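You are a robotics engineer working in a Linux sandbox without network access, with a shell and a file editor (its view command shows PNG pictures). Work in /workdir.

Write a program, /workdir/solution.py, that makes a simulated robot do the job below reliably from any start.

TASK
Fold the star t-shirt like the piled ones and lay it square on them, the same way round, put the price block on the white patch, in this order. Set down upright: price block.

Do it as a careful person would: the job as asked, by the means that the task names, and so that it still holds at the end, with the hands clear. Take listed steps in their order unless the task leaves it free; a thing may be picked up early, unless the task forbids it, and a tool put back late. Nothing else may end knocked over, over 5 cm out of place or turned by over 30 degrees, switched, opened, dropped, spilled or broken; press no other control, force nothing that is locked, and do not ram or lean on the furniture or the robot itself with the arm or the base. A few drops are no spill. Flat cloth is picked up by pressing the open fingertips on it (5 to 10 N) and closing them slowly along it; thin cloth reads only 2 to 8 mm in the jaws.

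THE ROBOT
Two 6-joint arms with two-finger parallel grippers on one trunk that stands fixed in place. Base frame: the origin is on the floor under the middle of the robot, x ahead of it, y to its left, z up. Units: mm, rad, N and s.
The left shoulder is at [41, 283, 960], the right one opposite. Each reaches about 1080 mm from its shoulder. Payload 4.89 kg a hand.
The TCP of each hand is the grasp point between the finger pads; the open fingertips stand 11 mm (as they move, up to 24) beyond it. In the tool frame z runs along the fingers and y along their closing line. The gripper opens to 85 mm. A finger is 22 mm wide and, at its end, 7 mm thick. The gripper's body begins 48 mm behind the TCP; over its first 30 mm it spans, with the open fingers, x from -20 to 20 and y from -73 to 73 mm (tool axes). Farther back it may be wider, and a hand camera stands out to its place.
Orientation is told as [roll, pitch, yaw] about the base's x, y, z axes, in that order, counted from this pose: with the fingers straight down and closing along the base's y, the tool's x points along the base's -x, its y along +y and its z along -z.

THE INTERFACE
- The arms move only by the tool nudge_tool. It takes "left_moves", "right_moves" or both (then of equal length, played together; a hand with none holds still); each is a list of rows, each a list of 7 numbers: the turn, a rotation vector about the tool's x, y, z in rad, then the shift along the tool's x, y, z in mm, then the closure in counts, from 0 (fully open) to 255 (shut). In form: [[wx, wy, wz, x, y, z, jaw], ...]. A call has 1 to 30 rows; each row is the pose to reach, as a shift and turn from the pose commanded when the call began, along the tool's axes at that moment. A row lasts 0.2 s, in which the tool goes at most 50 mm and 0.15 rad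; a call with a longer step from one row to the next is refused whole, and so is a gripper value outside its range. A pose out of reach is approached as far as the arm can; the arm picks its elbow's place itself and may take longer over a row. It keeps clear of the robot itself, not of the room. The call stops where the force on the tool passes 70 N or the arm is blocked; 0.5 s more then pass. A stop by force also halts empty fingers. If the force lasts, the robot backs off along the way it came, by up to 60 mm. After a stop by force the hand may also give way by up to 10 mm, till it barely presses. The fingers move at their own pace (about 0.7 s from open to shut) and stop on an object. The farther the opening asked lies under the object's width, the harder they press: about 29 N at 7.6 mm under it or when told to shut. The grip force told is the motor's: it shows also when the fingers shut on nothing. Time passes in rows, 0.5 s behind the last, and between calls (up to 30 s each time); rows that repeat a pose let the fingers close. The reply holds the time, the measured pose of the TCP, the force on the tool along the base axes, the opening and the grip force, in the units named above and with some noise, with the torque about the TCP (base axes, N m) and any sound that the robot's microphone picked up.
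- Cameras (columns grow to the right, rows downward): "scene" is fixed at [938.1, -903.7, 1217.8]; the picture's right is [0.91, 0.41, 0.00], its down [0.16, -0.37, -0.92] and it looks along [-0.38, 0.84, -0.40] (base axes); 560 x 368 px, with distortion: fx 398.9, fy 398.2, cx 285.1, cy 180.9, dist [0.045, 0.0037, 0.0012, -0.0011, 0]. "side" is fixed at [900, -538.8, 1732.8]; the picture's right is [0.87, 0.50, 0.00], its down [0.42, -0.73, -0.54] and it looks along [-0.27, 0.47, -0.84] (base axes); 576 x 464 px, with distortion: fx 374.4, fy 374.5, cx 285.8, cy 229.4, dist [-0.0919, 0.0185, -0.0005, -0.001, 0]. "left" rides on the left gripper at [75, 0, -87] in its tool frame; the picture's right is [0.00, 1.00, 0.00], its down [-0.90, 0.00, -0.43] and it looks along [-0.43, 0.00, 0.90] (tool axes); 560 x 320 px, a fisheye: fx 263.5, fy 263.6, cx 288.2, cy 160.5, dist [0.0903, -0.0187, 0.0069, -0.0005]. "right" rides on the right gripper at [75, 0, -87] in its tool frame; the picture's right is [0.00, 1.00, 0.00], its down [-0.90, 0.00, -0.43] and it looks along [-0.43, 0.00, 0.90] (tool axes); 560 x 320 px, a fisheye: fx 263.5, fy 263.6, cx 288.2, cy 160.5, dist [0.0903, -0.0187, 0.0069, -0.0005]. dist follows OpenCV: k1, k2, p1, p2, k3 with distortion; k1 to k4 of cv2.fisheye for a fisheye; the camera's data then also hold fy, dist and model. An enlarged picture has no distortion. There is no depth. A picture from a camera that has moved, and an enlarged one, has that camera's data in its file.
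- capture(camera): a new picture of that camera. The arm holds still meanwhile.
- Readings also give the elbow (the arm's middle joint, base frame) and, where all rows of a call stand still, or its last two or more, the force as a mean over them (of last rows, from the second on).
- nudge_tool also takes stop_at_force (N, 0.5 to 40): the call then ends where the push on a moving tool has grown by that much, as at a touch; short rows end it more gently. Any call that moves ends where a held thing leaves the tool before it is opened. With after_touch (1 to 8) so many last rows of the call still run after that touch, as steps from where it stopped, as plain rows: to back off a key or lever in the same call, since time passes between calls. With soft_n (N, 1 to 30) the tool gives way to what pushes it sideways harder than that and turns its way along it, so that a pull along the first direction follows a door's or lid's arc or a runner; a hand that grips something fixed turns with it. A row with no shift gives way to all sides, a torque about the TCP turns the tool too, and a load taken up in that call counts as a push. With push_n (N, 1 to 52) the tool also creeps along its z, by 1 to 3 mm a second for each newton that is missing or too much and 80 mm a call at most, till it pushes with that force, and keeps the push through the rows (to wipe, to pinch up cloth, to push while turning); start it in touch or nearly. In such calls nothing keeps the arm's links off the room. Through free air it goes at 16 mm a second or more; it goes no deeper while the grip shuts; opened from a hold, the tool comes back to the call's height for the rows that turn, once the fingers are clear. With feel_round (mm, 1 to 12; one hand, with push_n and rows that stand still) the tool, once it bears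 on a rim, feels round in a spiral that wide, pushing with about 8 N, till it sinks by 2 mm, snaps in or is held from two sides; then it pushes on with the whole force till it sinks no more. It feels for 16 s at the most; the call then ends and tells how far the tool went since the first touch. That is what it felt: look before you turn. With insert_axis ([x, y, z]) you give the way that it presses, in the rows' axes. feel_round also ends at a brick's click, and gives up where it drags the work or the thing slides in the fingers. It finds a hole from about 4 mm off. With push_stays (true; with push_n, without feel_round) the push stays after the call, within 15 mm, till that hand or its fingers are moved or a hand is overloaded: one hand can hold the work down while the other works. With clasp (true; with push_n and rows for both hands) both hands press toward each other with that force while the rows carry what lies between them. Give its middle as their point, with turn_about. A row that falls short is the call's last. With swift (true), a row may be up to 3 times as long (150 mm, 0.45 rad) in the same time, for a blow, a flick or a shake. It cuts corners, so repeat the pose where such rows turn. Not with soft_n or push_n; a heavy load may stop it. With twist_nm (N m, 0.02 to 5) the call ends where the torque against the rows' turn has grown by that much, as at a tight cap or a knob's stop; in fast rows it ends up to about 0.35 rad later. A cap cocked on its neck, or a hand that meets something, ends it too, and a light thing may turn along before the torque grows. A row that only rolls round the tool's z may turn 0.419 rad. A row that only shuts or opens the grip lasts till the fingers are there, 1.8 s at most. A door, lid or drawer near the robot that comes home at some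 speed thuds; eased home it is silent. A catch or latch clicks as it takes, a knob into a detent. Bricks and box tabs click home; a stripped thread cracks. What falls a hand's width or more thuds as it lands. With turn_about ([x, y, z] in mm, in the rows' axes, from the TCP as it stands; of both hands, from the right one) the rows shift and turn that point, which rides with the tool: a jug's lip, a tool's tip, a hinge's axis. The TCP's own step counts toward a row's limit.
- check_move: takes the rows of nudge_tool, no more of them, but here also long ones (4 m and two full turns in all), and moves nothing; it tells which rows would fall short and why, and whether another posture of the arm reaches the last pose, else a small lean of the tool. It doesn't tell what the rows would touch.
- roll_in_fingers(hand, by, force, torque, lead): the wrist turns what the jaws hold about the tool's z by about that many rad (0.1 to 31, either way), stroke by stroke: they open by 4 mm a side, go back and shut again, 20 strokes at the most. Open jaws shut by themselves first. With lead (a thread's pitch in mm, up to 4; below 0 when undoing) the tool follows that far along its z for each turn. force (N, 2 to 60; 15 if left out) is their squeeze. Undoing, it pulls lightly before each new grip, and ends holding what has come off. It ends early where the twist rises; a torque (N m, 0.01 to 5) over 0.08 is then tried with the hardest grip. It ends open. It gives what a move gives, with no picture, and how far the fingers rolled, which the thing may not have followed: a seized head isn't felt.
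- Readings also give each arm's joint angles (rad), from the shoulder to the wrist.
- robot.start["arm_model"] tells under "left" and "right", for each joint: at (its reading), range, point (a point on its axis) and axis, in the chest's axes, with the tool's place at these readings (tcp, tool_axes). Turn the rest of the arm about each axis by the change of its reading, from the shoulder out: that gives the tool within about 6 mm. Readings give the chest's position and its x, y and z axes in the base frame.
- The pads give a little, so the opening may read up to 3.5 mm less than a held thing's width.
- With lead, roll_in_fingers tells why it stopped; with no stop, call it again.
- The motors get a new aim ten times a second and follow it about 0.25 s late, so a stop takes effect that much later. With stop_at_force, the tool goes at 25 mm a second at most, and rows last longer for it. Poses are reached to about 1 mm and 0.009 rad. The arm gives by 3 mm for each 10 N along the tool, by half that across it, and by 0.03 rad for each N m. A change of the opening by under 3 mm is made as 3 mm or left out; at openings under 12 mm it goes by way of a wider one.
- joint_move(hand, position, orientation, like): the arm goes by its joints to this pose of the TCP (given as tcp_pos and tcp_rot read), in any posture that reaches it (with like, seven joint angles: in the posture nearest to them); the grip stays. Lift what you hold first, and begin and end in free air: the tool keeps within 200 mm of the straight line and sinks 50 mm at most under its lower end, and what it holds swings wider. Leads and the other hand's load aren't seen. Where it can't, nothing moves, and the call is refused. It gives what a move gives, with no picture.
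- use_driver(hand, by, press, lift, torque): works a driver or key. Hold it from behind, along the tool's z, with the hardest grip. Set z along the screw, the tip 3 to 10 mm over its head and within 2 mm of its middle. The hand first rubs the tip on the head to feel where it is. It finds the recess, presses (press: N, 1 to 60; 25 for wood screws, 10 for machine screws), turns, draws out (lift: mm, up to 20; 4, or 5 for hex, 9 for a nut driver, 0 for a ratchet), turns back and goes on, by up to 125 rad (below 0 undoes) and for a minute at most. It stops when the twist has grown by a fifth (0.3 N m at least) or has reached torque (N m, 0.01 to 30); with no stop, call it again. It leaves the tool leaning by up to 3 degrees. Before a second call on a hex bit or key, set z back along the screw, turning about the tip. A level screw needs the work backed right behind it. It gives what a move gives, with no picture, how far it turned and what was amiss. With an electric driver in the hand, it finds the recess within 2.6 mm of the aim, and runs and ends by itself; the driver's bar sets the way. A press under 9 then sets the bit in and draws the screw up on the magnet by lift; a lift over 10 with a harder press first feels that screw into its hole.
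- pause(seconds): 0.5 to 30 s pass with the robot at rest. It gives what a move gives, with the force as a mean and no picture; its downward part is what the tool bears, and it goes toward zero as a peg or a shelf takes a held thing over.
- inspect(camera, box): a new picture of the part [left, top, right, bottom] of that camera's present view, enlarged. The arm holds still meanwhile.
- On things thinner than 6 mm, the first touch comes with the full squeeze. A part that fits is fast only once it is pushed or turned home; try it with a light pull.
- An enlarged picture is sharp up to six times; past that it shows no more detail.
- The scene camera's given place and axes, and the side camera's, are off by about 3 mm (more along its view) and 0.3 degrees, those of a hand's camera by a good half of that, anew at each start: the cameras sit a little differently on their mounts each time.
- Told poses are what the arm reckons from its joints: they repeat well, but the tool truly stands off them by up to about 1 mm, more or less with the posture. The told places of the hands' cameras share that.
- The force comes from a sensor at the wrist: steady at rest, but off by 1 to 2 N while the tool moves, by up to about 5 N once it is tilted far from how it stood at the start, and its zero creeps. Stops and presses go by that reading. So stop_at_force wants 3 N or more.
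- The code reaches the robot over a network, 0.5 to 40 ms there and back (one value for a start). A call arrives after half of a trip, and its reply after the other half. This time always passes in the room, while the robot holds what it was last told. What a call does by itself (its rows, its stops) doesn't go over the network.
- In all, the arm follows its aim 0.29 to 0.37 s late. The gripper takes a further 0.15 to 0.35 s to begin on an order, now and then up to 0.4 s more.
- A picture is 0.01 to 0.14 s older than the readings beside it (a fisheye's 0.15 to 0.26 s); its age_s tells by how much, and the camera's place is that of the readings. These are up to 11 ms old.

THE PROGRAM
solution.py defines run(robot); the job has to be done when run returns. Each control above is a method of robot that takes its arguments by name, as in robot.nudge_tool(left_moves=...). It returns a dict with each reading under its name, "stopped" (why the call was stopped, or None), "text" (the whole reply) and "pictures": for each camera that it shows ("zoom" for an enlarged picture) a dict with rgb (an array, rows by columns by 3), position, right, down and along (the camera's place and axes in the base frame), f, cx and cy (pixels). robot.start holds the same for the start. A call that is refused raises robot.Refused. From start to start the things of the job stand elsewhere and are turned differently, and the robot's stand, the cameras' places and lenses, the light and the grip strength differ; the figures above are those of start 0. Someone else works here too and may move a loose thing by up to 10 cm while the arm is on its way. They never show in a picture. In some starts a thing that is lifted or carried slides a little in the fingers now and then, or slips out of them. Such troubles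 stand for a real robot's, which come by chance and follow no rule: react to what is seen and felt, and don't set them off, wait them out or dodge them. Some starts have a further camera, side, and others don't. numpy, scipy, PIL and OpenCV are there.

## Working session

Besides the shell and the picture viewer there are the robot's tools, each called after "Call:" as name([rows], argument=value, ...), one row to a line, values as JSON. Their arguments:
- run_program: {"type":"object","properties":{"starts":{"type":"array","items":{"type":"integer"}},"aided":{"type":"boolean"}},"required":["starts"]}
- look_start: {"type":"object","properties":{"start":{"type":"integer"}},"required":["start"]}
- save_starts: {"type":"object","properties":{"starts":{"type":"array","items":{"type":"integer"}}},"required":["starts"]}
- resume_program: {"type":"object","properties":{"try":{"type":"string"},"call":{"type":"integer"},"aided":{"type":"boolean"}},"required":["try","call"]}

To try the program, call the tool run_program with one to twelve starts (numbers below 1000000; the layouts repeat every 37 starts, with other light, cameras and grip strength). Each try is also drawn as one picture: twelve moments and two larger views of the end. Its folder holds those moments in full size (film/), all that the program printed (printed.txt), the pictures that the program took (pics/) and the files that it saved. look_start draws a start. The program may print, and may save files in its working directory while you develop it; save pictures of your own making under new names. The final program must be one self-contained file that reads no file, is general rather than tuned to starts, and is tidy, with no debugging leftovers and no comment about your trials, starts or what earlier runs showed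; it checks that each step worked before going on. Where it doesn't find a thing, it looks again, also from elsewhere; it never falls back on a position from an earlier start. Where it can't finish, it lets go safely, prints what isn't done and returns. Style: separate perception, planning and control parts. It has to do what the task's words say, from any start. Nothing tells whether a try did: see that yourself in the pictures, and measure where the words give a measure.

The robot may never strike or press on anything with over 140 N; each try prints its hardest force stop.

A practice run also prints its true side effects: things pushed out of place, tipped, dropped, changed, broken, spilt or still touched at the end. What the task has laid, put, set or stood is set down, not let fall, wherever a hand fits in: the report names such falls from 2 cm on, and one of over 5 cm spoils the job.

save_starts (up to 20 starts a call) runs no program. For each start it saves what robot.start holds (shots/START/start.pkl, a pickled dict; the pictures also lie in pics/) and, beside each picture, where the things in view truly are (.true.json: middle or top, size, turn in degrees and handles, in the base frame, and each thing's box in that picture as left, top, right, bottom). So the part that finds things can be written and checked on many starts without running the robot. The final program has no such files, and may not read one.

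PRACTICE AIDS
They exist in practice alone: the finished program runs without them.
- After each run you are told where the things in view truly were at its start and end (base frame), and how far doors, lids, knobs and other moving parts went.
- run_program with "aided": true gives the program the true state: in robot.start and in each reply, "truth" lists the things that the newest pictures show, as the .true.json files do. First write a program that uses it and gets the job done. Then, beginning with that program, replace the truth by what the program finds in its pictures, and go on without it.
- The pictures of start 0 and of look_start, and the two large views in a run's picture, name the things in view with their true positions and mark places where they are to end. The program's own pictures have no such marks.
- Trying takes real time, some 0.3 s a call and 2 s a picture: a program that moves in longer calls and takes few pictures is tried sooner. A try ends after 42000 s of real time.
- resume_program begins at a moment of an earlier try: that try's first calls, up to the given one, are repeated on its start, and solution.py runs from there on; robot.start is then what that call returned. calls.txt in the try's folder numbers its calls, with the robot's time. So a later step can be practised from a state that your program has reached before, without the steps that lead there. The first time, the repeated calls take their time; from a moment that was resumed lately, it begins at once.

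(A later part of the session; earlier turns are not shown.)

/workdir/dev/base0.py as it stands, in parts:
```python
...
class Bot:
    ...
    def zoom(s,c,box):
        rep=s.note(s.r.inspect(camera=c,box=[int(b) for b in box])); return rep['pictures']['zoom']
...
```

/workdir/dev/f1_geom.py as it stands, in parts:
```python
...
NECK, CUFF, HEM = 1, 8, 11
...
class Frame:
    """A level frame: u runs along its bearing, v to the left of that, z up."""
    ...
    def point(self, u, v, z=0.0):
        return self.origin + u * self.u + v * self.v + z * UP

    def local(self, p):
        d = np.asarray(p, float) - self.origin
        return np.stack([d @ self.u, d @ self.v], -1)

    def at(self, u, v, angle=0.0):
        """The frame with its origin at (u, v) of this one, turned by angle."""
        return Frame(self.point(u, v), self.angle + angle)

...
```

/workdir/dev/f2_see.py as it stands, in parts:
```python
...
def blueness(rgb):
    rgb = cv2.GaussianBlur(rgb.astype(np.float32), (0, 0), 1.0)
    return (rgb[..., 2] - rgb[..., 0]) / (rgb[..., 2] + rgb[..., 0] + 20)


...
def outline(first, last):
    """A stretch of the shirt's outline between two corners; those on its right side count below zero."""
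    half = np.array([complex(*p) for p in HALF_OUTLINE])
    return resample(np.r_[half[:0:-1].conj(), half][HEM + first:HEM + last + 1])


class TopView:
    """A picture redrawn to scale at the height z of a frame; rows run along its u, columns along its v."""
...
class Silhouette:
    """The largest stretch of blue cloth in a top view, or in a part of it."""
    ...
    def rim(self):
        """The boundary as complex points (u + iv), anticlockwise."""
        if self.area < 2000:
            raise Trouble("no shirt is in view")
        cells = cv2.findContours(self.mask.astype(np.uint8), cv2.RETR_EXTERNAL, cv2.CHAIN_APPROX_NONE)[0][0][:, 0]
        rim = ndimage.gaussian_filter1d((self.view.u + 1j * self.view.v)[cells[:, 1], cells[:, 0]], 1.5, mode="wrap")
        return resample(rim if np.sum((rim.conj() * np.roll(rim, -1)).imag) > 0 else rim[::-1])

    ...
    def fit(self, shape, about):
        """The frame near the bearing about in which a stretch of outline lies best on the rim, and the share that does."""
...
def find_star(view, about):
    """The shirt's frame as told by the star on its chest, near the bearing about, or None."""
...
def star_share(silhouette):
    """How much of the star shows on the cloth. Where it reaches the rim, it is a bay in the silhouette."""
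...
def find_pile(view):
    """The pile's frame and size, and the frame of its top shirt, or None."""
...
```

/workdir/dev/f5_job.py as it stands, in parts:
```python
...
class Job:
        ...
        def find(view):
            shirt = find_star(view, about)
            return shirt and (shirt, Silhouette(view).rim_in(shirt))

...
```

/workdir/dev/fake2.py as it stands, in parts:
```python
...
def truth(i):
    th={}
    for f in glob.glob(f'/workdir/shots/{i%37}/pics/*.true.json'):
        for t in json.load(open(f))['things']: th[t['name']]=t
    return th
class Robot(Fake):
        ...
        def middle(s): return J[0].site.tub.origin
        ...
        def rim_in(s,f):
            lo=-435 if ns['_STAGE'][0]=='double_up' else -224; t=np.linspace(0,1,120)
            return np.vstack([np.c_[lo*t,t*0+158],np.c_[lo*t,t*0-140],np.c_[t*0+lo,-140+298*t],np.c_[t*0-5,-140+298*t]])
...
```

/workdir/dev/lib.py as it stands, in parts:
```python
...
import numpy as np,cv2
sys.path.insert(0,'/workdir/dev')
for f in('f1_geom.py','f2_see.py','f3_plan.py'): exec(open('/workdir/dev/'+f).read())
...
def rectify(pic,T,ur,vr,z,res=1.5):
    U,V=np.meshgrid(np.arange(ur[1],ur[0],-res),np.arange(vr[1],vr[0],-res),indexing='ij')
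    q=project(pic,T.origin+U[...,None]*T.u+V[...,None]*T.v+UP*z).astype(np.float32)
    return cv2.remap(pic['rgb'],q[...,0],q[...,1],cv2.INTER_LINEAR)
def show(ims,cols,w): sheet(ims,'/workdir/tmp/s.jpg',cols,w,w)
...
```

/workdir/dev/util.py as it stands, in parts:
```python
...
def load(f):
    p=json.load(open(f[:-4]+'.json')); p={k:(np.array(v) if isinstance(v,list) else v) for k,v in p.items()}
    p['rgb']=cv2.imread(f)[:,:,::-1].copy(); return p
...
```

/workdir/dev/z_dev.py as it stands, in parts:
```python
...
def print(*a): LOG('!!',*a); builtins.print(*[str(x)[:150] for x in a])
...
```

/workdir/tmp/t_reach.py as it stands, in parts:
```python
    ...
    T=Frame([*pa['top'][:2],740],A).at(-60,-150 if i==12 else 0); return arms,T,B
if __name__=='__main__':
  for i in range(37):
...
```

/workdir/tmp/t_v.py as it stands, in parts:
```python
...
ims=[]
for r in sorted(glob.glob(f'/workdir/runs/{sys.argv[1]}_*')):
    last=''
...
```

Call:
run_program(starts=[123595,982076,496593,93446,24223,697015,348146,841060,435810,666118,958279,855031])

```text
start 123595: the program ran to its end; ended at 289 s after 182 calls; force stops 0; side effects: none; picture: runs/035_start123595/film.png
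truly, at the start (base frame, mm): blue star t-shirt middle [879.0, 302.0, 778.0], its own corners (two of the hem, then the upper outer ends) [[810.0, 301.0, 746.0], [867.0, 302.0, 745.0], [909.0, 209.0, 745.0], [819.0, 383.0, 749.0]], the middle of its top edge [968.0, 299.0, 745.0], 21% lying open; price block middle [727.0, -496.0, 755.0], turned 114.0 degrees; white patch top [699.0, -240.0, 748.0], turned -91.0 degrees; white tub middle [873.0, 299.0, 780.0], turned -89.0 degrees; black stall board middle [836.0, -242.0, 744.0], turned -91.0 degrees
truly, at the end (base frame, mm): blue star t-shirt middle [875.0, -245.0, 802.0], its own corners (two of the hem, then the upper outer ends) [[954.0, -275.0, 791.0], [937.0, -319.0, 797.0], [909.0, -324.0, 796.0], [895.0, -265.0, 790.0]], the middle of its top edge [982.0, -239.0, 795.0], 28% lying open; price block middle [702.0, -242.0, 763.0], turned 89.0 degrees; white patch top [700.0, -238.0, 748.0], turned -92.0 degrees; folded blue t-shirt middle [872.0, -248.0, 779.0], turned -90.0 degrees; black stall board middle [837.0, -242.0, 744.0], turned -92.0 degrees; folded blue t-shirt middle [882.0, -245.0, 758.0], turned -93.0 degrees; white tub middle [874.0, 297.0, 780.0], turned -89.0 degrees

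start 982076: the program ran to its end; ended at 311 s after 200 calls; force stops 0; side effects: none; picture: runs/035_start982076/film.png
truly, at the start (base frame, mm): blue star t-shirt middle [918.0, 445.0, 778.0], its own corners (two of the hem, then the upper outer ends) [[850.0, 449.0, 746.0], [906.0, 445.0, 745.0], [940.0, 349.0, 745.0], [864.0, 530.0, 749.0]], the middle of its top edge [1007.0, 434.0, 745.0], 21% lying open; price block middle [755.0, -471.0, 755.0], turned 109.0 degrees; white patch top [708.0, -260.0, 748.0], turned -90.0 degrees; black stall board middle [845.0, -260.0, 744.0], turned -90.0 degrees; folded blue t-shirt middle [880.0, -264.0, 779.0], turned -88.0 degrees
truly, at the end (base frame, mm): blue star t-shirt middle [877.0, -269.0, 803.0], its own corners (two of the hem, then the upper outer ends) [[969.0, -266.0, 791.0], [949.0, -328.0, 798.0], [920.0, -325.0, 812.0], [923.0, -286.0, 792.0]], the middle of its top edge [982.0, -253.0, 794.0], 27% lying open; price block middle [706.0, -264.0, 763.0], turned 90.0 degrees; white patch top [706.0, -261.0, 748.0], turned -90.0 degrees; folded blue t-shirt middle [878.0, -265.0, 779.0], turned -88.0 degrees; black stall board middle [844.0, -260.0, 744.0], turned -90.0 degrees; folded blue t-shirt middle [889.0, -261.0, 758.0], turned -91.0 degrees; white tub middle [911.0, 444.0, 780.0], turned -94.0 degrees
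The tub: the load slipped out of a hand.
The tub: the load slipped out of a hand.

start 496593: the program ran to its end; ended at 252 s after 160 calls; force stops 0; side effects: none; picture: runs/035_start496593/film.png
truly, at the start (base frame, mm): blue star t-shirt middle [779.0, 353.0, 778.0], its own corners (two of the hem, then the upper outer ends) [[716.0, 327.0, 746.0], [768.0, 348.0, 745.0], [841.0, 277.0, 745.0], [694.0, 406.0, 749.0]], the middle of its top edge [864.0, 383.0, 745.0], 21% lying open; price block middle [695.0, -414.0, 755.0], turned 97.0 degrees; white patch top [606.0, -222.0, 748.0], turned -85.0 degrees; white tub middle [775.0, 348.0, 780.0], turned -68.0 degrees; folded blue t-shirt middle [778.0, -214.0, 779.0], turned -84.0 degrees; black stall board middle [743.0, -212.0, 744.0], turned -85.0 degrees; folded blue t-shirt middle [790.0, -205.0, 758.0], turned -87.0 degrees
truly, at the end (base frame, mm): blue star t-shirt middle [770.0, -217.0, 803.0], its own corners (two of the hem, then the upper outer ends) [[839.0, -233.0, 793.0], [844.0, -276.0, 795.0], [803.0, -250.0, 803.0], [789.0, -228.0, 791.0]], the middle of its top edge [884.0, -188.0, 793.0], 28% lying open; price block middle [606.0, -225.0, 763.0], turned 94.0 degrees; white patch top [606.0, -222.0, 748.0], turned -85.0 degrees; folded blue t-shirt middle [778.0, -214.0, 779.0], turned -84.0 degrees; black stall board middle [743.0, -212.0, 744.0], turned -85.0 degrees; white tub middle [776.0, 352.0, 780.0], turned -67.0 degrees; folded blue t-shirt middle [790.0, -205.0, 758.0], turned -87.0 degrees

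start 93446: the program ran to its end; ended at 990 s after 591 calls; force stops 0; side effects: none; picture: runs/035_start93446/film.png
truly, at the start (base frame, mm): blue star t-shirt middle [879.0, 273.0, 778.0], its own corners (two of the hem, then the upper outer ends) [[816.0, 301.0, 746.0], [867.0, 278.0, 745.0], [867.0, 176.0, 745.0], [857.0, 372.0, 749.0]], the middle of its top edge [958.0, 234.0, 745.0], 21% lying open; price block middle [795.0, -500.0, 755.0], turned 81.0 degrees; white patch top [706.0, -330.0, 748.0], turned -89.0 degrees; folded blue t-shirt middle [878.0, -332.0, 779.0], turned -88.0 degrees; black stall board middle [843.0, -328.0, 744.0], turned -89.0 degrees; folded blue t-shirt middle [888.0, -327.0, 758.0], turned -90.0 degrees
truly, at the end (base frame, mm): blue star t-shirt middle [919.0, 5.0, 758.0], its own corners (two of the hem, then the upper outer ends) [[877.0, -67.0, 742.0], [999.0, -205.0, 751.0], [777.0, -7.0, 755.0], [890.0, 96.0, 753.0]], the middle of its top edge [911.0, 109.0, 793.0], 30% lying open; price block middle [796.0, -510.0, 755.0], turned 81.0 degrees; white patch top [706.0, -331.0, 748.0], turned -89.0 degrees; folded blue t-shirt middle [878.0, -332.0, 779.0], turned -88.0 degrees; black stall board middle [843.0, -328.0, 744.0], turned -89.0 degrees; white tub middle [870.0, 277.0, 780.0], turned -113.0 degrees; folded blue t-shirt middle [888.0, -327.0, 758.0], turned -90.0 degrees
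The shirt is taken up anew: the board does not go where it should.
The shirt is taken up anew: it does not hang by the right corners.
The shirt is taken up anew: it does not hang by the right corners.
The shirt is taken up anew: it does not hang by the right corners.
The shirt is taken up anew: the board does not go where it should.
The shirt is taken up anew: it does not hang by the right corners.
The shirt is taken up anew: it does not hang by the right corners.
The shirt is taken up anew: it does not hang by the right corners.
The shirt is taken up anew: it does not hang by the right corners.
The shirt is taken up anew: it does not hang by the right corners.
Not done: folding the shirt, as it did not come out right.
Not done: placing the price block, which comes after the shirt.

start 24223: the program ran to its end; ended at 250 s after 163 calls; force stops 0; side effects: none; picture: runs/035_start24223/film.png
truly, at the start (base frame, mm): blue star t-shirt middle [787.0, 305.0, 778.0], its own corners (two of the hem, then the upper outer ends) [[719.0, 316.0, 746.0], [775.0, 307.0, 745.0], [800.0, 208.0, 745.0], [742.0, 395.0, 749.0]], the middle of its top edge [874.0, 286.0, 745.0], 21% lying open; price block middle [764.0, -478.0, 755.0], turned 77.0 degrees; white patch top [654.0, -236.0, 748.0], turned -93.0 degrees; folded blue t-shirt middle [826.0, -248.0, 779.0], turned -91.0 degrees; black stall board middle [792.0, -242.0, 744.0], turned -93.0 degrees; folded blue t-shirt middle [836.0, -247.0, 758.0], turned -94.0 degrees; white tub middle [780.0, 303.0, 780.0], turned -99.0 degrees
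truly, at the end (base frame, mm): blue star t-shirt middle [826.0, -253.0, 804.0], its own corners (two of the hem, then the upper outer ends) [[913.0, -255.0, 791.0], [901.0, -317.0, 791.0], [850.0, -329.0, 796.0], [858.0, -270.0, 793.0]], the middle of its top edge [937.0, -249.0, 798.0], 26% lying open; price block middle [655.0, -239.0, 763.0], turned 87.0 degrees; white patch top [654.0, -236.0, 748.0], turned -93.0 degrees; white tub middle [781.0, 301.0, 780.0], turned -100.0 degrees; folded blue t-shirt middle [826.0, -248.0, 779.0], turned -91.0 degrees; black stall board middle [792.0, -242.0, 744.0], turned -93.0 degrees; folded blue t-shirt middle [836.0, -247.0, 758.0], turned -94.0 degrees

start 697015: the program ran to its end; ended at 247 s after 161 calls; force stops 0; side effects: none; picture: runs/035_start697015/film.png
truly, at the start (base frame, mm): blue star t-shirt middle [674.0, 297.0, 778.0], its own corners (two of the hem, then the upper outer ends) [[607.0, 312.0, 746.0], [662.0, 299.0, 745.0], [681.0, 199.0, 745.0], [634.0, 389.0, 749.0]], the middle of its top edge [760.0, 273.0, 745.0], 21% lying open; price block middle [586.0, -536.0, 755.0], turned 58.0 degrees; white patch top [558.0, -324.0, 748.0], turned -92.0 degrees; folded blue t-shirt middle [730.0, -334.0, 779.0], turned -91.0 degrees; white tub middle [667.0, 295.0, 780.0], turned -102.0 degrees; folded blue t-shirt middle [740.0, -332.0, 758.0], turned -93.0 degrees; black stall board middle [695.0, -328.0, 744.0], turned -92.0 degrees; grey tub middle [999.0, -420.0, 780.0], turned -90.0 degrees; tea towel middle [1004.0, -437.0, 767.0], its own corners [[980.0, -396.0, 745.0], [1091.0, -401.0, 751.0], [1112.0, -462.0, 824.0], [920.0, -551.0, 752.0]], 23% lying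 open
truly, at the end (base frame, mm): blue star t-shirt middle [720.0, -339.0, 804.0], its own corners (two of the hem, then the upper outer ends) [[792.0, -361.0, 791.0], [796.0, -390.0, 793.0], [758.0, -378.0, 804.0], [751.0, -368.0, 791.0]], the middle of its top edge [830.0, -324.0, 792.0], 27% lying open; price block middle [560.0, -327.0, 763.0], turned 87.0 degrees; white patch top [558.0, -324.0, 748.0], turned -92.0 degrees; white tub middle [667.0, 297.0, 780.0], turned -102.0 degrees; folded blue t-shirt middle [730.0, -334.0, 779.0], turned -91.0 degrees; black stall board middle [695.0, -328.0, 744.0], turned -92.0 degrees; folded blue t-shirt middle [740.0, -332.0, 758.0], turned -93.0 degrees

start 348146: the program ran to its end; ended at 248 s after 164 calls; force stops 0; side effects: none; picture: runs/035_start348146/film.png
truly, at the start (base frame, mm): blue star t-shirt middle [830.0, 491.0, 778.0], its own corners (two of the hem, then the upper outer ends) [[764.0, 471.0, 746.0], [818.0, 487.0, 745.0], [884.0, 409.0, 745.0], [750.0, 553.0, 749.0]], the middle of its top edge [916.0, 512.0, 745.0], 21% lying open; price block middle [772.0, -360.0, 755.0], turned 99.0 degrees; white patch top [712.0, -170.0, 748.0], turned -90.0 degrees; white tub middle [825.0, 486.0, 780.0], turned -73.0 degrees; black stall board middle [849.0, -170.0, 744.0], turned -90.0 degrees; folded blue t-shirt middle [884.0, -175.0, 779.0], turned -89.0 degrees
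truly, at the end (base frame, mm): blue star t-shirt middle [877.0, -176.0, 803.0], its own corners (two of the hem, then the upper outer ends) [[982.0, -185.0, 791.0], [967.0, -229.0, 796.0], [875.0, -162.0, 815.0], [920.0, -179.0, 796.0]], the middle of its top edge [978.0, -166.0, 800.0], 26% lying open; price block middle [715.0, -170.0, 763.0], turned 90.0 degrees; white patch top [712.0, -170.0, 748.0], turned -90.0 degrees; white tub middle [828.0, 485.0, 780.0], turned -74.0 degrees; folded blue t-shirt middle [884.0, -175.0, 779.0], turned -89.0 degrees; black stall board middle [849.0, -170.0, 744.0], turned -90.0 degrees; folded blue t-shirt middle [894.0, -171.0, 758.0], turned -91.0 degrees

start 841060: the program ran to its end; ended at 474 s after 292 calls; force stops 0; side effects: none; picture: runs/035_start841060/film.png
truly, at the start (base frame, mm): blue star t-shirt middle [830.0, 491.0, 778.0], its own corners (two of the hem, then the upper outer ends) [[764.0, 471.0, 746.0], [818.0, 487.0, 745.0], [884.0, 409.0, 745.0], [750.0, 553.0, 749.0]], the middle of its top edge [916.0, 512.0, 745.0], 21% lying open; price block middle [772.0, -360.0, 755.0], turned 99.0 degrees; white patch top [712.0, -170.0, 748.0], turned -90.0 degrees; white tub middle [825.0, 486.0, 780.0], turned -73.0 degrees; folded blue t-shirt middle [884.0, -175.0, 779.0], turned -89.0 degrees; black stall board middle [849.0, -170.0, 744.0], turned -90.0 degrees; folded blue t-shirt middle [894.0, -171.0, 758.0], turned -91.0 degrees
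truly, at the end (base frame, mm): blue star t-shirt middle [870.0, -178.0, 803.0], its own corners (two of the hem, then the upper outer ends) [[963.0, -206.0, 791.0], [958.0, -241.0, 791.0], [875.0, -144.0, 815.0], [931.0, -185.0, 791.0]], the middle of its top edge [974.0, -156.0, 797.0], 26% lying open; price block middle [711.0, -171.0, 763.0], turned 90.0 degrees; white patch top [712.0, -170.0, 748.0], turned -90.0 degrees; white tub middle [825.0, 485.0, 780.0], turned -73.0 degrees; folded blue t-shirt middle [884.0, -175.0, 779.0], turned -89.0 degrees; black stall board middle [849.0, -170.0, 744.0], turned -90.0 degrees; folded blue t-shirt middle [894.0, -171.0, 758.0], turned -91.0 degrees
The shirt is taken up anew: a move ended early: stopped in row 5 (left hand): the held thing left the tool; the commanded pose is now the measured one.

start 435810: the program ran to its end; ended at 912 s after 535 calls; force stops 0; side effects: none; picture: runs/035_start435810/film.png
truly, at the start (base frame, mm): blue star t-shirt middle [868.0, 312.0, 778.0], its own corners (two of the hem, then the upper outer ends) [[805.0, 340.0, 746.0], [856.0, 317.0, 745.0], [856.0, 215.0, 745.0], [846.0, 411.0, 749.0]], the middle of its top edge [947.0, 272.0, 745.0], 21% lying open; price block middle [779.0, -446.0, 755.0], turned 99.0 degrees; white patch top [712.0, -270.0, 748.0], turned -90.0 degrees; black stall board middle [849.0, -270.0, 744.0], turned -90.0 degrees; folded blue t-shirt middle [884.0, -275.0, 779.0], turned -89.0 degrees; folded blue t-shirt middle [894.0, -271.0, 758.0], turned -91.0 degrees
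truly, at the end (base frame, mm): blue star t-shirt middle [875.0, -273.0, 800.0], its own corners (two of the hem, then the upper outer ends) [[1008.0, -215.0, 783.0], [968.0, -293.0, 798.0], [886.0, -241.0, 802.0], [887.0, -315.0, 791.0]], the middle of its top edge [973.0, -268.0, 802.0], 30% lying open; price block middle [712.0, -270.0, 763.0], turned 89.0 degrees; white patch top [712.0, -270.0, 748.0], turned -91.0 degrees; black stall board middle [849.0, -272.0, 744.0], turned -91.0 degrees; white tub middle [862.0, 311.0, 780.0], turned -114.0 degrees; folded blue t-shirt middle [884.0, -277.0, 779.0], turned -90.0 degrees; folded blue t-shirt middle [894.0, -274.0, 758.0], turned -92.0 degrees
The shirt is taken up anew: it lies 24 mm off the pile.
The shirt is taken up anew: it does not hang by the right corners.
The shirt is taken up anew: the star is not to be seen.
The shirt is taken up anew: it does not hang by the right corners.
The shirt is taken up anew: it does not hang by the right corners.
The shirt is taken up anew: it does not hang by the right corners.

start 666118: the program ran to its end; ended at 254 s after 160 calls; force stops 0; side effects: none; picture: runs/035_start666118/film.png
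truly, at the start (base frame, mm): blue star t-shirt middle [743.0, 419.0, 778.0], its own corners (two of the hem, then the upper outer ends) [[674.0, 416.0, 746.0], [730.0, 418.0, 745.0], [774.0, 326.0, 745.0], [682.0, 499.0, 749.0]], the middle of its top edge [832.0, 417.0, 745.0], 21% lying open; price block middle [723.0, -347.0, 755.0], turned 93.0 degrees; white patch top [654.0, -140.0, 748.0], turned -89.0 degrees; white tub middle [737.0, 415.0, 780.0], turned -88.0 degrees; black stall board middle [791.0, -137.0, 744.0], turned -89.0 degrees; folded blue t-shirt middle [826.0, -141.0, 779.0], turned -88.0 degrees; folded blue t-shirt middle [837.0, -136.0, 758.0], turned -90.0 degrees
truly, at the end (base frame, mm): blue star t-shirt middle [815.0, -140.0, 804.0], its own corners (two of the hem, then the upper outer ends) [[895.0, -172.0, 791.0], [911.0, -201.0, 791.0], [835.0, -109.0, 812.0], [841.0, -157.0, 791.0]], the middle of its top edge [927.0, -121.0, 797.0], 26% lying open; price block middle [652.0, -142.0, 763.0], turned 91.0 degrees; white patch top [654.0, -140.0, 748.0], turned -89.0 degrees; white tub middle [739.0, 413.0, 780.0], turned -88.0 degrees; folded blue t-shirt middle [826.0, -141.0, 779.0], turned -88.0 degrees; black stall board middle [791.0, -137.0, 744.0], turned -89.0 degrees; folded blue t-shirt middle [837.0, -136.0, 758.0], turned -90.0 degrees

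start 958279: the program ran to its end; ended at 257 s after 160 calls; force stops 0; side effects: none; picture: runs/035_start958279/film.png
truly, at the start (base frame, mm): blue star t-shirt middle [779.0, 353.0, 778.0], its own corners (two of the hem, then the upper outer ends) [[716.0, 327.0, 746.0], [768.0, 348.0, 745.0], [841.0, 277.0, 745.0], [694.0, 407.0, 749.0]], the middle of its top edge [863.0, 383.0, 745.0], 21% lying open; price block middle [695.0, -414.0, 755.0], turned 97.0 degrees; white patch top [606.0, -222.0, 748.0], turned -85.0 degrees; folded blue t-shirt middle [778.0, -213.0, 779.0], turned -84.0 degrees; black stall board middle [743.0, -211.0, 744.0], turned -85.0 degrees; folded blue t-shirt middle [790.0, -205.0, 758.0], turned -87.0 degrees; white tub middle [775.0, 348.0, 780.0], turned -68.0 degrees
truly, at the end (base frame, mm): blue star t-shirt middle [764.0, -219.0, 802.0], its own corners (two of the hem, then the upper outer ends) [[854.0, -225.0, 791.0], [867.0, -275.0, 792.0], [820.0, -272.0, 798.0], [789.0, -248.0, 794.0]], the middle of its top edge [864.0, -192.0, 798.0], 27% lying open; price block middle [606.0, -223.0, 763.0], turned 94.0 degrees; white patch top [606.0, -222.0, 748.0], turned -85.0 degrees; folded blue t-shirt middle [777.0, -214.0, 779.0], turned -85.0 degrees; black stall board middle [743.0, -211.0, 744.0], turned -85.0 degrees; white tub middle [777.0, 348.0, 780.0], turned -68.0 degrees; folded blue t-shirt middle [790.0, -205.0, 758.0], turned -87.0 degrees

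start 855031: the program ran to its end; ended at 242 s after 160 calls; force stops 0; side effects: none; picture: runs/035_start855031/film.png
truly, at the start (base frame, mm): blue star t-shirt middle [866.0, 522.0, 778.0], its own corners (two of the hem, then the upper outer ends) [[797.0, 520.0, 746.0], [853.0, 521.0, 745.0], [897.0, 430.0, 745.0], [804.0, 602.0, 749.0]], the middle of its top edge [955.0, 521.0, 745.0], 21% lying open; price block middle [757.0, -345.0, 755.0], turned 127.0 degrees; white patch top [654.0, -140.0, 748.0], turned -91.0 degrees; folded blue t-shirt middle [826.0, -146.0, 779.0], turned -89.0 degrees; black stall board middle [791.0, -141.0, 744.0], turned -91.0 degrees; white tub middle [860.0, 519.0, 780.0], turned -88.0 degrees; folded blue t-shirt middle [836.0, -143.0, 758.0], turned -92.0 degrees
truly, at the end (base frame, mm): blue star t-shirt middle [815.0, -146.0, 803.0], its own corners (two of the hem, then the upper outer ends) [[909.0, -161.0, 791.0], [906.0, -209.0, 799.0], [846.0, -172.0, 803.0], [839.0, -166.0, 790.0]], the middle of its top edge [916.0, -124.0, 801.0], 26% lying open; price block middle [652.0, -144.0, 763.0], turned 90.0 degrees; white patch top [654.0, -140.0, 748.0], turned -91.0 degrees; folded blue t-shirt middle [826.0, -147.0, 779.0], turned -89.0 degrees; black stall board middle [791.0, -141.0, 744.0], turned -91.0 degrees; folded blue t-shirt middle [836.0, -143.0, 758.0], turned -92.0 degrees; white tub middle [860.0, 520.0, 780.0], turned -88.0 degrees
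```

```bash
cd /workdir; cat runs/035_start855031/pics/012_zoom.json; echo; cat > tmp/judge.py <<'EOF'
"""top views of the finished piles of clean runs, in the frame of the pile as seen before the lay"""
import sys; sys.path.insert(0,'/workdir/dev')
from lib import *
def PIC(f):
    j=json.load(open(f[:-4]+'.json')); p={k:(np.array(v) if isinstance(v,list) else v) for k,v in j.items()}; p['rgb']=cv2.imread(f)[:,:,::-1].copy(); return p
if __name__=='__main__':
    ims=[]
    for f in sorted(glob.glob(f'/workdir/runs/{sys.argv[1]}_start{sys.argv[2]}/pics/*zoom.png'))[int(sys.argv[3]):int(sys.argv[4])]:
        im=cv2.imread(f); k=min(300/im.shape[1],220/im.shape[0]); im=cv2.resize(im,None,fx=k,fy=k,interpolation=cv2.INTER_AREA); cv2.putText(im,os.path.basename(f)[:3],(3,13),0,0.5,(0,255,255),1); ims.append(im)
    show(ims,6,300)
EOF
python3 tmp/judge.py 035 93446 2 44; ls -l --time-style=+%H:%M runs/035*/film.png | awk '{print $6,$7}'
```

```text
{"position": [577.3, 207.1, 1039.3], "right": [0.0465, 0.9989, -0.0046], "down": [0.9801, -0.0446, 0.1936], "along": [0.1931, -0.0135, -0.9811], "f": 365.8, "cx": 279.2, "cy": 333.3, "age_s": 0.197}
00:00 runs/035_start123595/film.png
00:00 runs/035_start24223/film.png
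00:00 runs/035_start348146/film.png
00:00 runs/035_start435810/film.png
00:00 runs/035_start496593/film.png
00:00 runs/035_start666118/film.png
00:00 runs/035_start697015/film.png
00:00 runs/035_start841060/film.png
00:00 runs/035_start855031/film.png
00:00 runs/035_start93446/film.png
00:00 runs/035_start958279/film.png
00:00 runs/035_start982076/film.png
```

View /workdir/tmp/s.jpg

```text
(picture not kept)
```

```bash
cd /workdir; cat > tmp/judge2.py <<'EOF'
"""finished piles of clean runs, in the frame of the true top shirt of the pile as the program saw it before the lay"""
import sys; sys.path.insert(0,'/workdir/tmp')
from judge import *
def centre(p,z):
    h,w=p['rgb'].shape[:2]; d=p['along']+(w/2-p['cx'])/p['f']*p['right']+(h*0.45-p['cy'])/p['f']*p['down']; return p['position']+d*(z-p['position'][2])/d[2]
ims=[]
for dd in sorted(glob.glob(f'/workdir/runs/{sys.argv[1]}_*'),key=lambda d:open('/workdir/tmp/starts.txt').read().find(d.split('start')[-1])):
    s=int(dd.split('start')[-1]); pa=truth(s)['white patch']; B=Frame([*pa['top'][:2],788],np.radians(pa['yaw']+90)).at(170,0)
    seen=[]
    for f in sorted(glob.glob(dd+'/pics/*zoom.png')):
        n=int(os.path.basename(f)[:3])
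        if not os.path.exists(f'{dd}/pics/{n-1:03d}_right.png'): continue
        p=PIC(f); c=B.local(centre(p,790))
        if abs(c[0])<70 and -200<c[1]<180:
            r=find_pile(TopView(p,B.at(0,c[1]),(-160,160),(-150,150)))
            if r: seen.append((p,r))
    if len(seen)<3: print(s,'no lay'); continue
    P,size,S0=seen[-2][1]; p=seen[-1][0]
    v=TopView(p,P,(-160,160),(-140,140),10,1.0); sil=Silhouette(v); rim=sil.rim_in(P)
    v2=TopView(p,P,(-160,160),(-140,140),25,1.0); S=find_star(v2,P.angle)
    w=[np.ptp(rim[np.abs(rim[:,0]-u)<6,1]) for u in(-80,-40,0,40,70)]
    print(s,s%37,'pile',size.round(),'lo',rim.min(0).round(),'hi',rim.max(0).round(),'size',np.ptp(rim,axis=0).round(),'w',np.round(w).astype(int),'star',(S0.local(S.point(-161,0))+[161,0]).round(),round(np.degrees(S.angle-P.angle),1),'print',round(star_share(Silhouette(v2)),2))
    im=bgr(rectify(p,P,(-150,150),(-135,135),10,0.9),str(s)); cv2.rectangle(im,(150-105,167-127),(150+105,167+127),(0,0,255),1); ims.append(im)
show(ims,6,300)
EOF
python3 tmp/judge2.py 035
```

```text
123595 15 pile [218. 181.] lo [-109. -102.] hi [129. 104.] size [238. 206.] w [172 188 196 203 204] star [-3.  2.] -1.4 print 0.9
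982076 22 pile [217. 181.] lo [-108. -105.] hi [120.  99.] size [228. 204.] w [175 186 196 201 204] star [3. 2.] 1.2 print 1.02
496593 16 pile [217. 180.] lo [-118.  -99.] hi [121. 100.] size [239. 199.] w [182 195 196 184 185] star [ 6. -2.] 1.1 print 0.99
93446 no lay
24223 25 pile [215. 178.] lo [-108. -102.] hi [125.  94.] size [233. 196.] w [172 179 187 189 190] star [ 7. -5.] -1.7 print 0.97
697015 9 pile [218. 180.] lo [-125.  -98.] hi [114. 100.] size [239. 198.] w [183 183 192 195 192] star [-1. -3.] 2.4 print 1.01
348146 13 pile [230. 200.] lo [-118. -100.] hi [121. 108.] size [239. 208.] w [185 186 202 207 207] star [-8. -1.] -2.0 print 0.96
841060 13 pile [215. 179.] lo [-121.  -99.] hi [111.  93.] size [232. 192.] w [184 185 189 185 184] star [-3. -1.] 2.0 print 1.06
435810 24 pile [216. 180.] lo [-113.  -96.] hi [131. 105.] size [244. 201.] w [190 194 195 198 201] star [-10.   6.] -0.1 print 1.0
666118 7 pile [219. 182.] lo [-122.  -95.] hi [122.  97.] size [244. 192.] w [175 188 188 181 183] star [-3.  0.] 0.6 print 0.99
958279 16 pile [217. 180.] lo [-124.  -99.] hi [108.  96.] size [232. 195.] w [181 184 190 195 193] star [-11.  -0.] 2.1 print 0.98
855031 35 pile [217. 180.] lo [-121.  -97.] hi [109.  96.] size [230. 193.] w [173 181 190 192 191] star [-11.   5.] 2.5 print 0.94
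```

View /workdir/tmp/s.jpg

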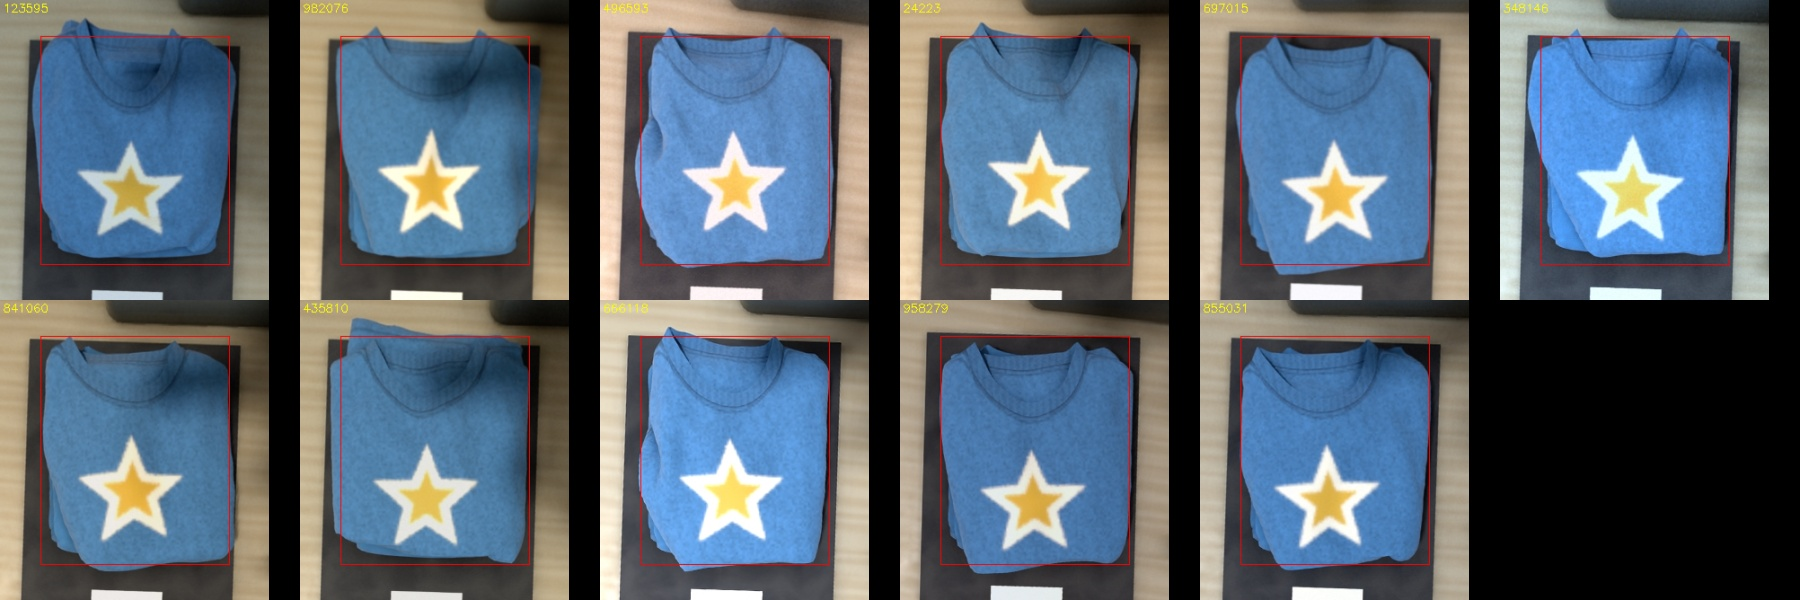

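View /workdir/runs/035_start855031/film.png

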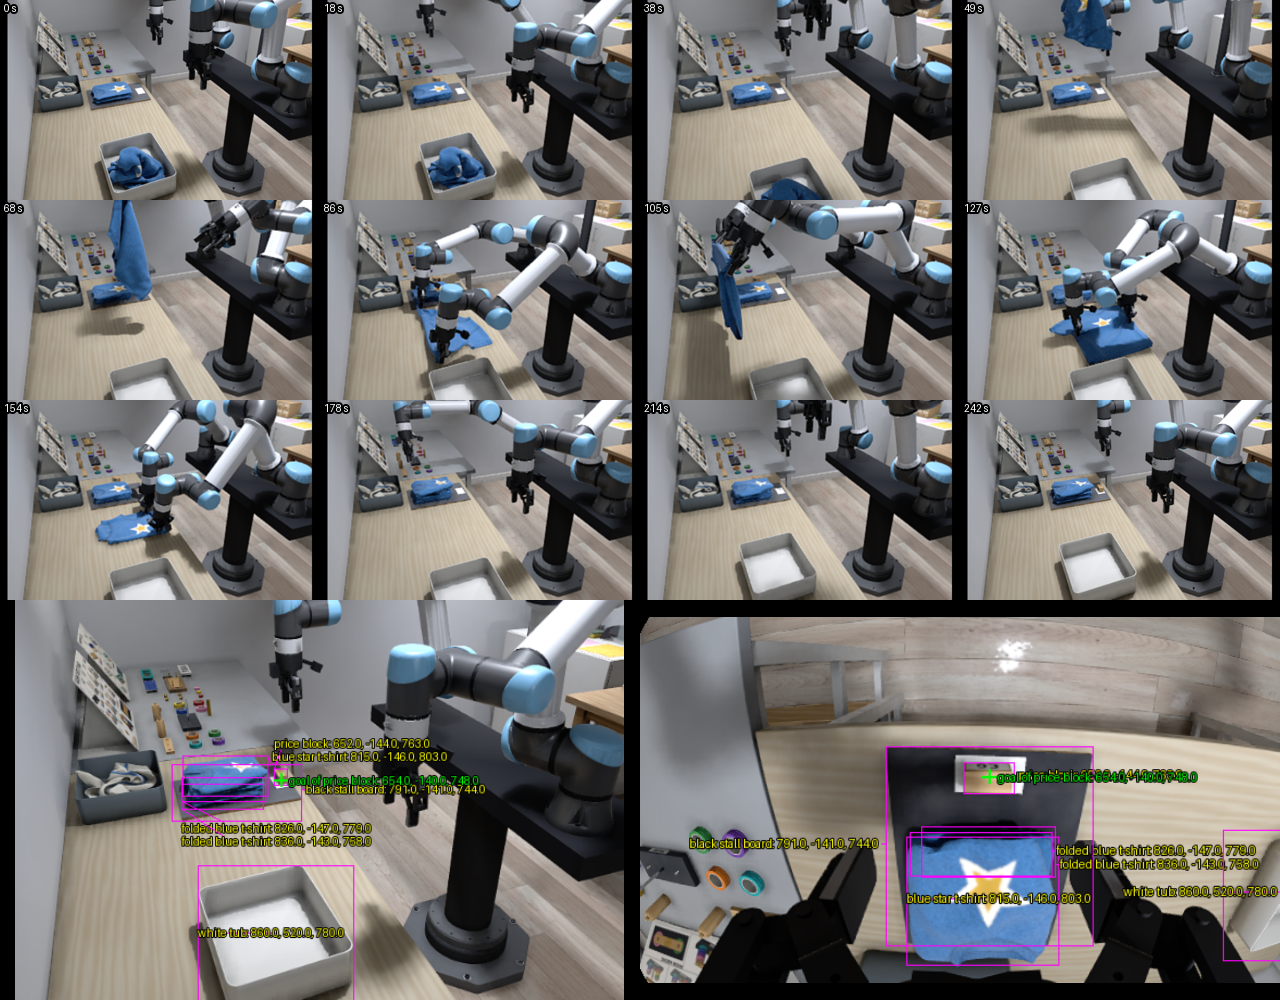

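```bash
cd /workdir; cat > tmp/t_seq.py <<'EOF'
import sys; sys.path.insert(0,'/workdir/tmp')
from judge import *
ims=[]
for s,a,b in((435810,7,40),(841060,7,19)):
  for f in sorted(glob.glob(f'/workdir/runs/035_start{s}/pics/*zoom.png'))[a:b]:
    im=cv2.imread(f)
    if (blueness(im[:,:,::-1])>0.15).mean()<0.06 or (im.max(-1)<70).mean()>0.2: continue
    k=min(290/im.shape[1],220/im.shape[0]); im=cv2.resize(im,None,fx=k,fy=k,interpolation=cv2.INTER_AREA)[::-1,::-1].copy(); cv2.putText(im,str(s)[:3]+' '+os.path.basename(f)[:3],(3,13),0,0.5,(0,255,255),1); ims.append(im)
show(ims,8,230)
EOF
python3 tmp/t_seq.py; sed -n 92,125p runs/035_start841060/calls.txt | tr '\n' ';'; echo; grep -l "left the tool" runs/0[12]*/log.txt runs/03*/log.txt | while read f; do echo $f $(awk '/^==/{s=$2} /t=.*left the tool/{print s,$1,$3; match($0,/row [0-9]+ \([a-z]+/); print substr($0,RSTART,RLENGTH)}' $f); done | cut -c6-150 | tail -20
```

```text
92 141.5 s nudge_tool;93 141.5 s check_move;94 144.7 s nudge_tool;95 144.7 s capture;96 144.7 s inspect;97 144.8 s check_move;98 147.5 s nudge_tool;99 147.5 s capture;100 147.5 s inspect;101 150.6 s nudge_tool;102 150.6 s check_move;103 152.8 s nudge_tool;104 153.9 s nudge_tool;105 156.3 s nudge_tool;106 157.9 s nudge_tool;107 158.0 s check_move;108 159.4 s nudge_tool;109 159.4 s check_move;110 162.6 s nudge_tool;111 166.8 s nudge_tool;112 171.2 s nudge_tool;113 171.2 s capture;114 173.6 s nudge_tool;115 173.6 s capture;116 175.5 s nudge_tool;117 175.5 s capture;118 177.9 s nudge_tool;119 179.7 s nudge_tool;120 180.4 s nudge_tool;121 182.0 s nudge_tool;122 185.2 s nudge_tool;123 185.2 s capture;124 187.6 s nudge_tool;125 187.6 s capture;
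010_start263/log.txt t=87.5 n=14 row 14 (left
010_start307/log.txt t=87.5 n=7 row 6 (left
014_start2113/log.txt t=123.1 n=23 row 5 (left
021_start3367/log.txt lay_on_pile t=158.2 n=12 row 5 (left
021_start3371/log.txt lay_on_pile t=162.4 n=12 row 6 (left
021_start3372/log.txt lay_flat t=195.4 n=17 row 17 (right
021_start3376/log.txt lay_on_pile t=158.8 n=12 row 5 (left
022_start3421/log.txt lay_askew t=184.9 n=12 row 12 (right
026_start3531/log.txt lay_flat t=411.0 n=16 row 16 (right
027_start3589/log.txt lay_askew t=205.3 n=11 row 10 (left
027_start3596/log.txt take_corners t=198.0 n=14 row 14 (left
027_start3622/log.txt lay_flat t=214.8 n=17 row 16 (right lay_flat t=282.5 n=18 row 17 (right
032_start3627/log.txt lay_on_pile t=255.0 n=11 row 5 (left
```

View /workdir/tmp/s.jpg

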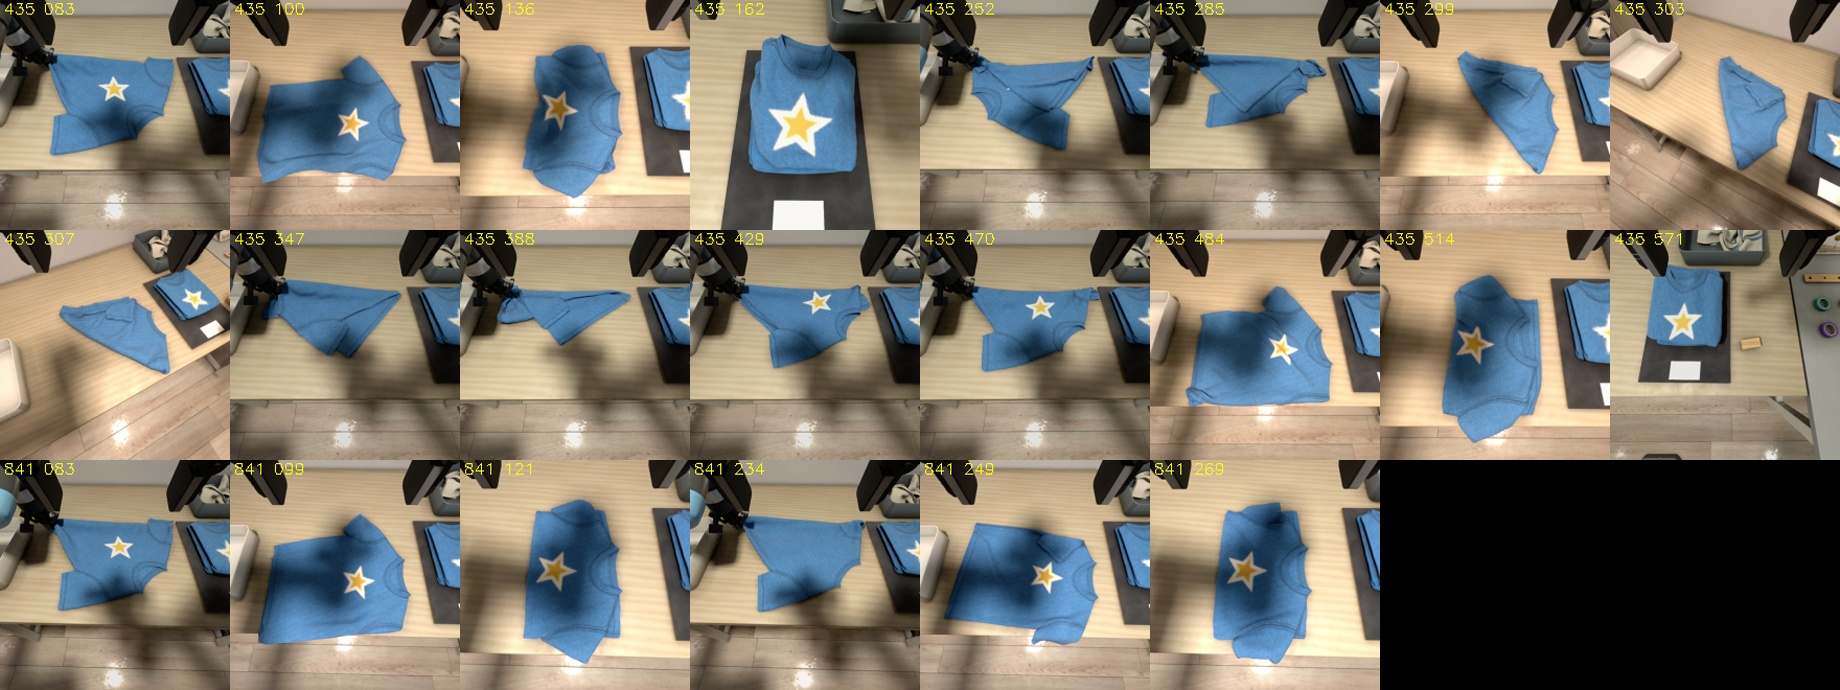

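```bash
cd /workdir; cat > tmp/t_end.py <<'EOF'
import sys; sys.path.insert(0,'/workdir/tmp')
from judge import *
def stats(pic,T):
    v=TopView(pic,T,(-30,400),(120,600),5); s=Silhouette(v)
    if s.area<5000: return None
    rim=s.rim_in(T); l=rim[(rim[:,1]+0.7*rim[:,0]).argmax()]; r=rim[(-rim[:,1]+0.7*rim[:,0]).argmax()]
    L=T.at(*(l+r)/2,np.arctan2(*(l-r)[::-1])-np.pi/2)
    a=s.fit(outline(-CUFF,-NECK),L.angle-2.43)[1]; m=s.fit(outline(NECK,CUFF),L.angle+2.43)[1]
    return L,a,m,L.local(s.middle()),s.area
for dd in sorted(glob.glob('/workdir/runs/02[2-9]_*')+glob.glob('/workdir/runs/032_*')):
    out=[]
    for f in sorted(glob.glob(dd+'/d/*_lay_flat.pkl')):
        d=LD(f)
        if 'T' not in d: continue
        t=next((x for x in d['truth'] or [] if 'star' in x['name']),None); r=stats(d['pic'],d['T'])
        if not r or not t: continue
        L,a,m,c,A=r; oc=L.local(np.array(t['own_corners']))[:,1]
        out.append('ok' if a>max(0.8,m+0.15) else f'[a{a:.2f} m{m:.2f} c{c[1]:.0f} hem{oc[:2].round().astype(int).tolist()} neck{L.local(t["neck"])[1]:.0f}]')
    if any(o!='ok' for o in out): print(dd[-13:],*out)
for s,ns,x,y in((93446,(205,248,290,332,443,505,545,587,627),650,-330),(435810,(252,285,347,388,429,470),650,-270)):
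    print(s,*['[a%.2f m%.2f c%.0f]'%(r[1],r[2],r[3][1]) for r in(stats(PIC(f'/workdir/runs/035_start{s}/pics/{n}_zoom.png'),Frame([x,y,741],0)) for n in ns)])
EOF
python3 tmp/t_end.py; ls runs/035_start435810/pics/*zoom.png | xargs -n1 basename | cut -c1-3 | tr '\n' ' '
```

```text
025_start3482 ok [a0.72 m0.93 c22 hem[-236, -19] neck146]
025_start3502 ok [a0.47 m0.44 c-8 hem[-236, -27] neck-1] [a0.71 m0.70 c-4 hem[-231, -24] neck47]
025_start3506 ok [a0.38 m0.65 c23 hem[51, 251] neck-77]
025_start3507 ok [a0.53 m0.76 c14 hem[27, 237] neck-157] ok
025_start3513 ok [a0.59 m0.76 c8 hem[66, 237] neck-180] [a0.66 m0.78 c7 hem[18, 241] neck-164]
026_start3517 ok ok [a0.77 m0.82 c4 hem[95, 231] neck-191]
026_start3521 ok [a0.62 m0.55 c0 hem[160, 184] neck-186] [a0.86 m0.72 c-38 hem[-30, 197] neck-178]
026_start3525 ok [a0.79 m0.80 c-8 hem[-230, -45] neck29] ok
026_start3526 ok [a0.72 m0.64 c-0 hem[83, 232] neck-169] ok ok
026_start3531 [a0.95 m0.80 c1 hem[-177, 124] neck14] ok ok ok
026_start3538 ok ok [a0.93 m0.92 c25 hem[242, 100] neck-136] [a0.64 m0.63 c7 hem[111, 235] neck-174]
027_start3589 ok [a0.67 m0.72 c-3 hem[205, 183] neck-201] [a0.55 m0.90 c26 hem[-38, -201] neck172]
027_start3592 ok [a0.89 m0.86 c2 hem[107, 234] neck-175]
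027_start3596 [a0.53 m0.72 c-22 hem[24, -224] neck61] ok
027_start3604 ok [a0.66 m0.89 c23 hem[190, 188] neck-192]
027_start3605 ok [a0.78 m0.65 c15 hem[225, 103] neck-134] [a0.63 m0.70 c29 hem[242, 93] neck28] ok
027_start3606 ok [a0.57 m0.92 c16 hem[120, 210] neck-176] [a0.96 m0.94 c5 hem[60, 218] neck-140] ok
027_start3611 ok [a0.74 m1.00 c9 hem[-225, -7] neck116]
027_start3612 [a0.66 m0.97 c18 hem[-37, -233] neck154] ok ok
027_start3622 ok ok ok [a0.72 m0.62 c-27 hem[145, -52] neck-155]
027_start3624 ok [a0.84 m0.72 c3 hem[-15, -202] neck-5] ok
032_start3649 [a0.43 m0.55 c-18 hem[23, -200] neck61] [a0.63 m0.96 c15 hem[-14, -233] neck140] ok
032_start3659 [a0.62 m1.00 c15 hem[-47, -237] neck148] ok
93446 [a0.78 m0.86 c22] [a0.87 m0.79 c-4] [a0.77 m0.60 c10] [a0.96 m0.72 c8] [a0.69 m0.72 c35] [a0.62 m0.75 c18] [a0.68 m0.79 c-3] [a0.68 m0.82 c28] [a0.64 m0.86 c33]
435810 [a0.72 m0.99 c16] [a0.90 m0.71 c-0] [a0.67 m0.66 c14] [a0.72 m0.57 c18] [a0.83 m0.68 c-5] [a0.97 m0.62 c5]
012 016 021 025 029 042 046 083 100 127 131 136 162 175 179 183 252 259 285 299 303 307 311 347 353 388 394 429 435 470 484 506 510 514 537 548 553 563 567 571 574 585 
```

```bash
cd /workdir; cat > tmp/t_end2.py <<'EOF'
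import sys; sys.path.insert(0,'/workdir/tmp')
from judge import *
def stats(pic,T):
    v=TopView(pic,T,(-30,400),(120,600),5); s=Silhouette(v)
    if s.area<5000: return None
    rim=s.rim_in(T); l=rim[(rim[:,1]+0.7*rim[:,0]).argmax()]; r=rim[(-rim[:,1]+0.7*rim[:,0]).argmax()]
    L=T.at(*(l+r)/2,np.arctan2(*(l-r)[::-1])-np.pi/2)
    a=s.fit(outline(-CUFF,-NECK),L.angle-2.43)[1]; m=s.fit(outline(NECK,CUFF),L.angle+2.43)[1]
    q=L.local(v.points[s.mask])[:,1]
    return L,a,m,[round(np.log((q>k).sum()/(q<-k).sum()),1) for k in(90,130)]
rows=[]; ok=[]
for dd in sorted(glob.glob('/workdir/runs/02[2-9]_*')+glob.glob('/workdir/runs/032_*')):
    for f in sorted(glob.glob(dd+'/d/*_lay_flat.pkl')):
        d=LD(f)
        if 'T' not in d: continue
        t=next((x for x in d['truth'] or [] if 'star' in x['name']),None); r=stats(d['pic'],d['T'])
        if not r or not t: continue
        L,a,m,c=r; h=L.local(np.array(t['own_corners']))[:2,1].mean()
        if a>max(0.8,m+0.15): ok.append(c)
        else: rows.append((h,c,rectify(d['pic'],L,(-260,30),(-260,260),5,2.6)))
for s,ns,x,y in((93446,(205,248,290,443,505,545,587,627),650,-330),(435810,(252,347,388,429),650,-270)):
    for n in ns:
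        p=PIC(f'/workdir/runs/035_start{s}/pics/{n}_zoom.png'); L,a,m,c=stats(p,Frame([x,y,741],0)); rows.append((999,c,rectify(p,L,(-260,30),(-260,260),5,2.6)))
print(np.percentile(ok,[0,10,50,90,100],axis=0).T)
rows.sort(key=lambda r:r[0])
show([bgr(im,f'{h:.0f} {c[0]} {c[1]}') for h,c,im in rows],9,200)
EOF
python3 tmp/t_end2.py
```

```text
[[-0.5 -0.1  0.1  0.2  0.4]
 [-0.5 -0.3 -0.1  0.1  0.4]]
```

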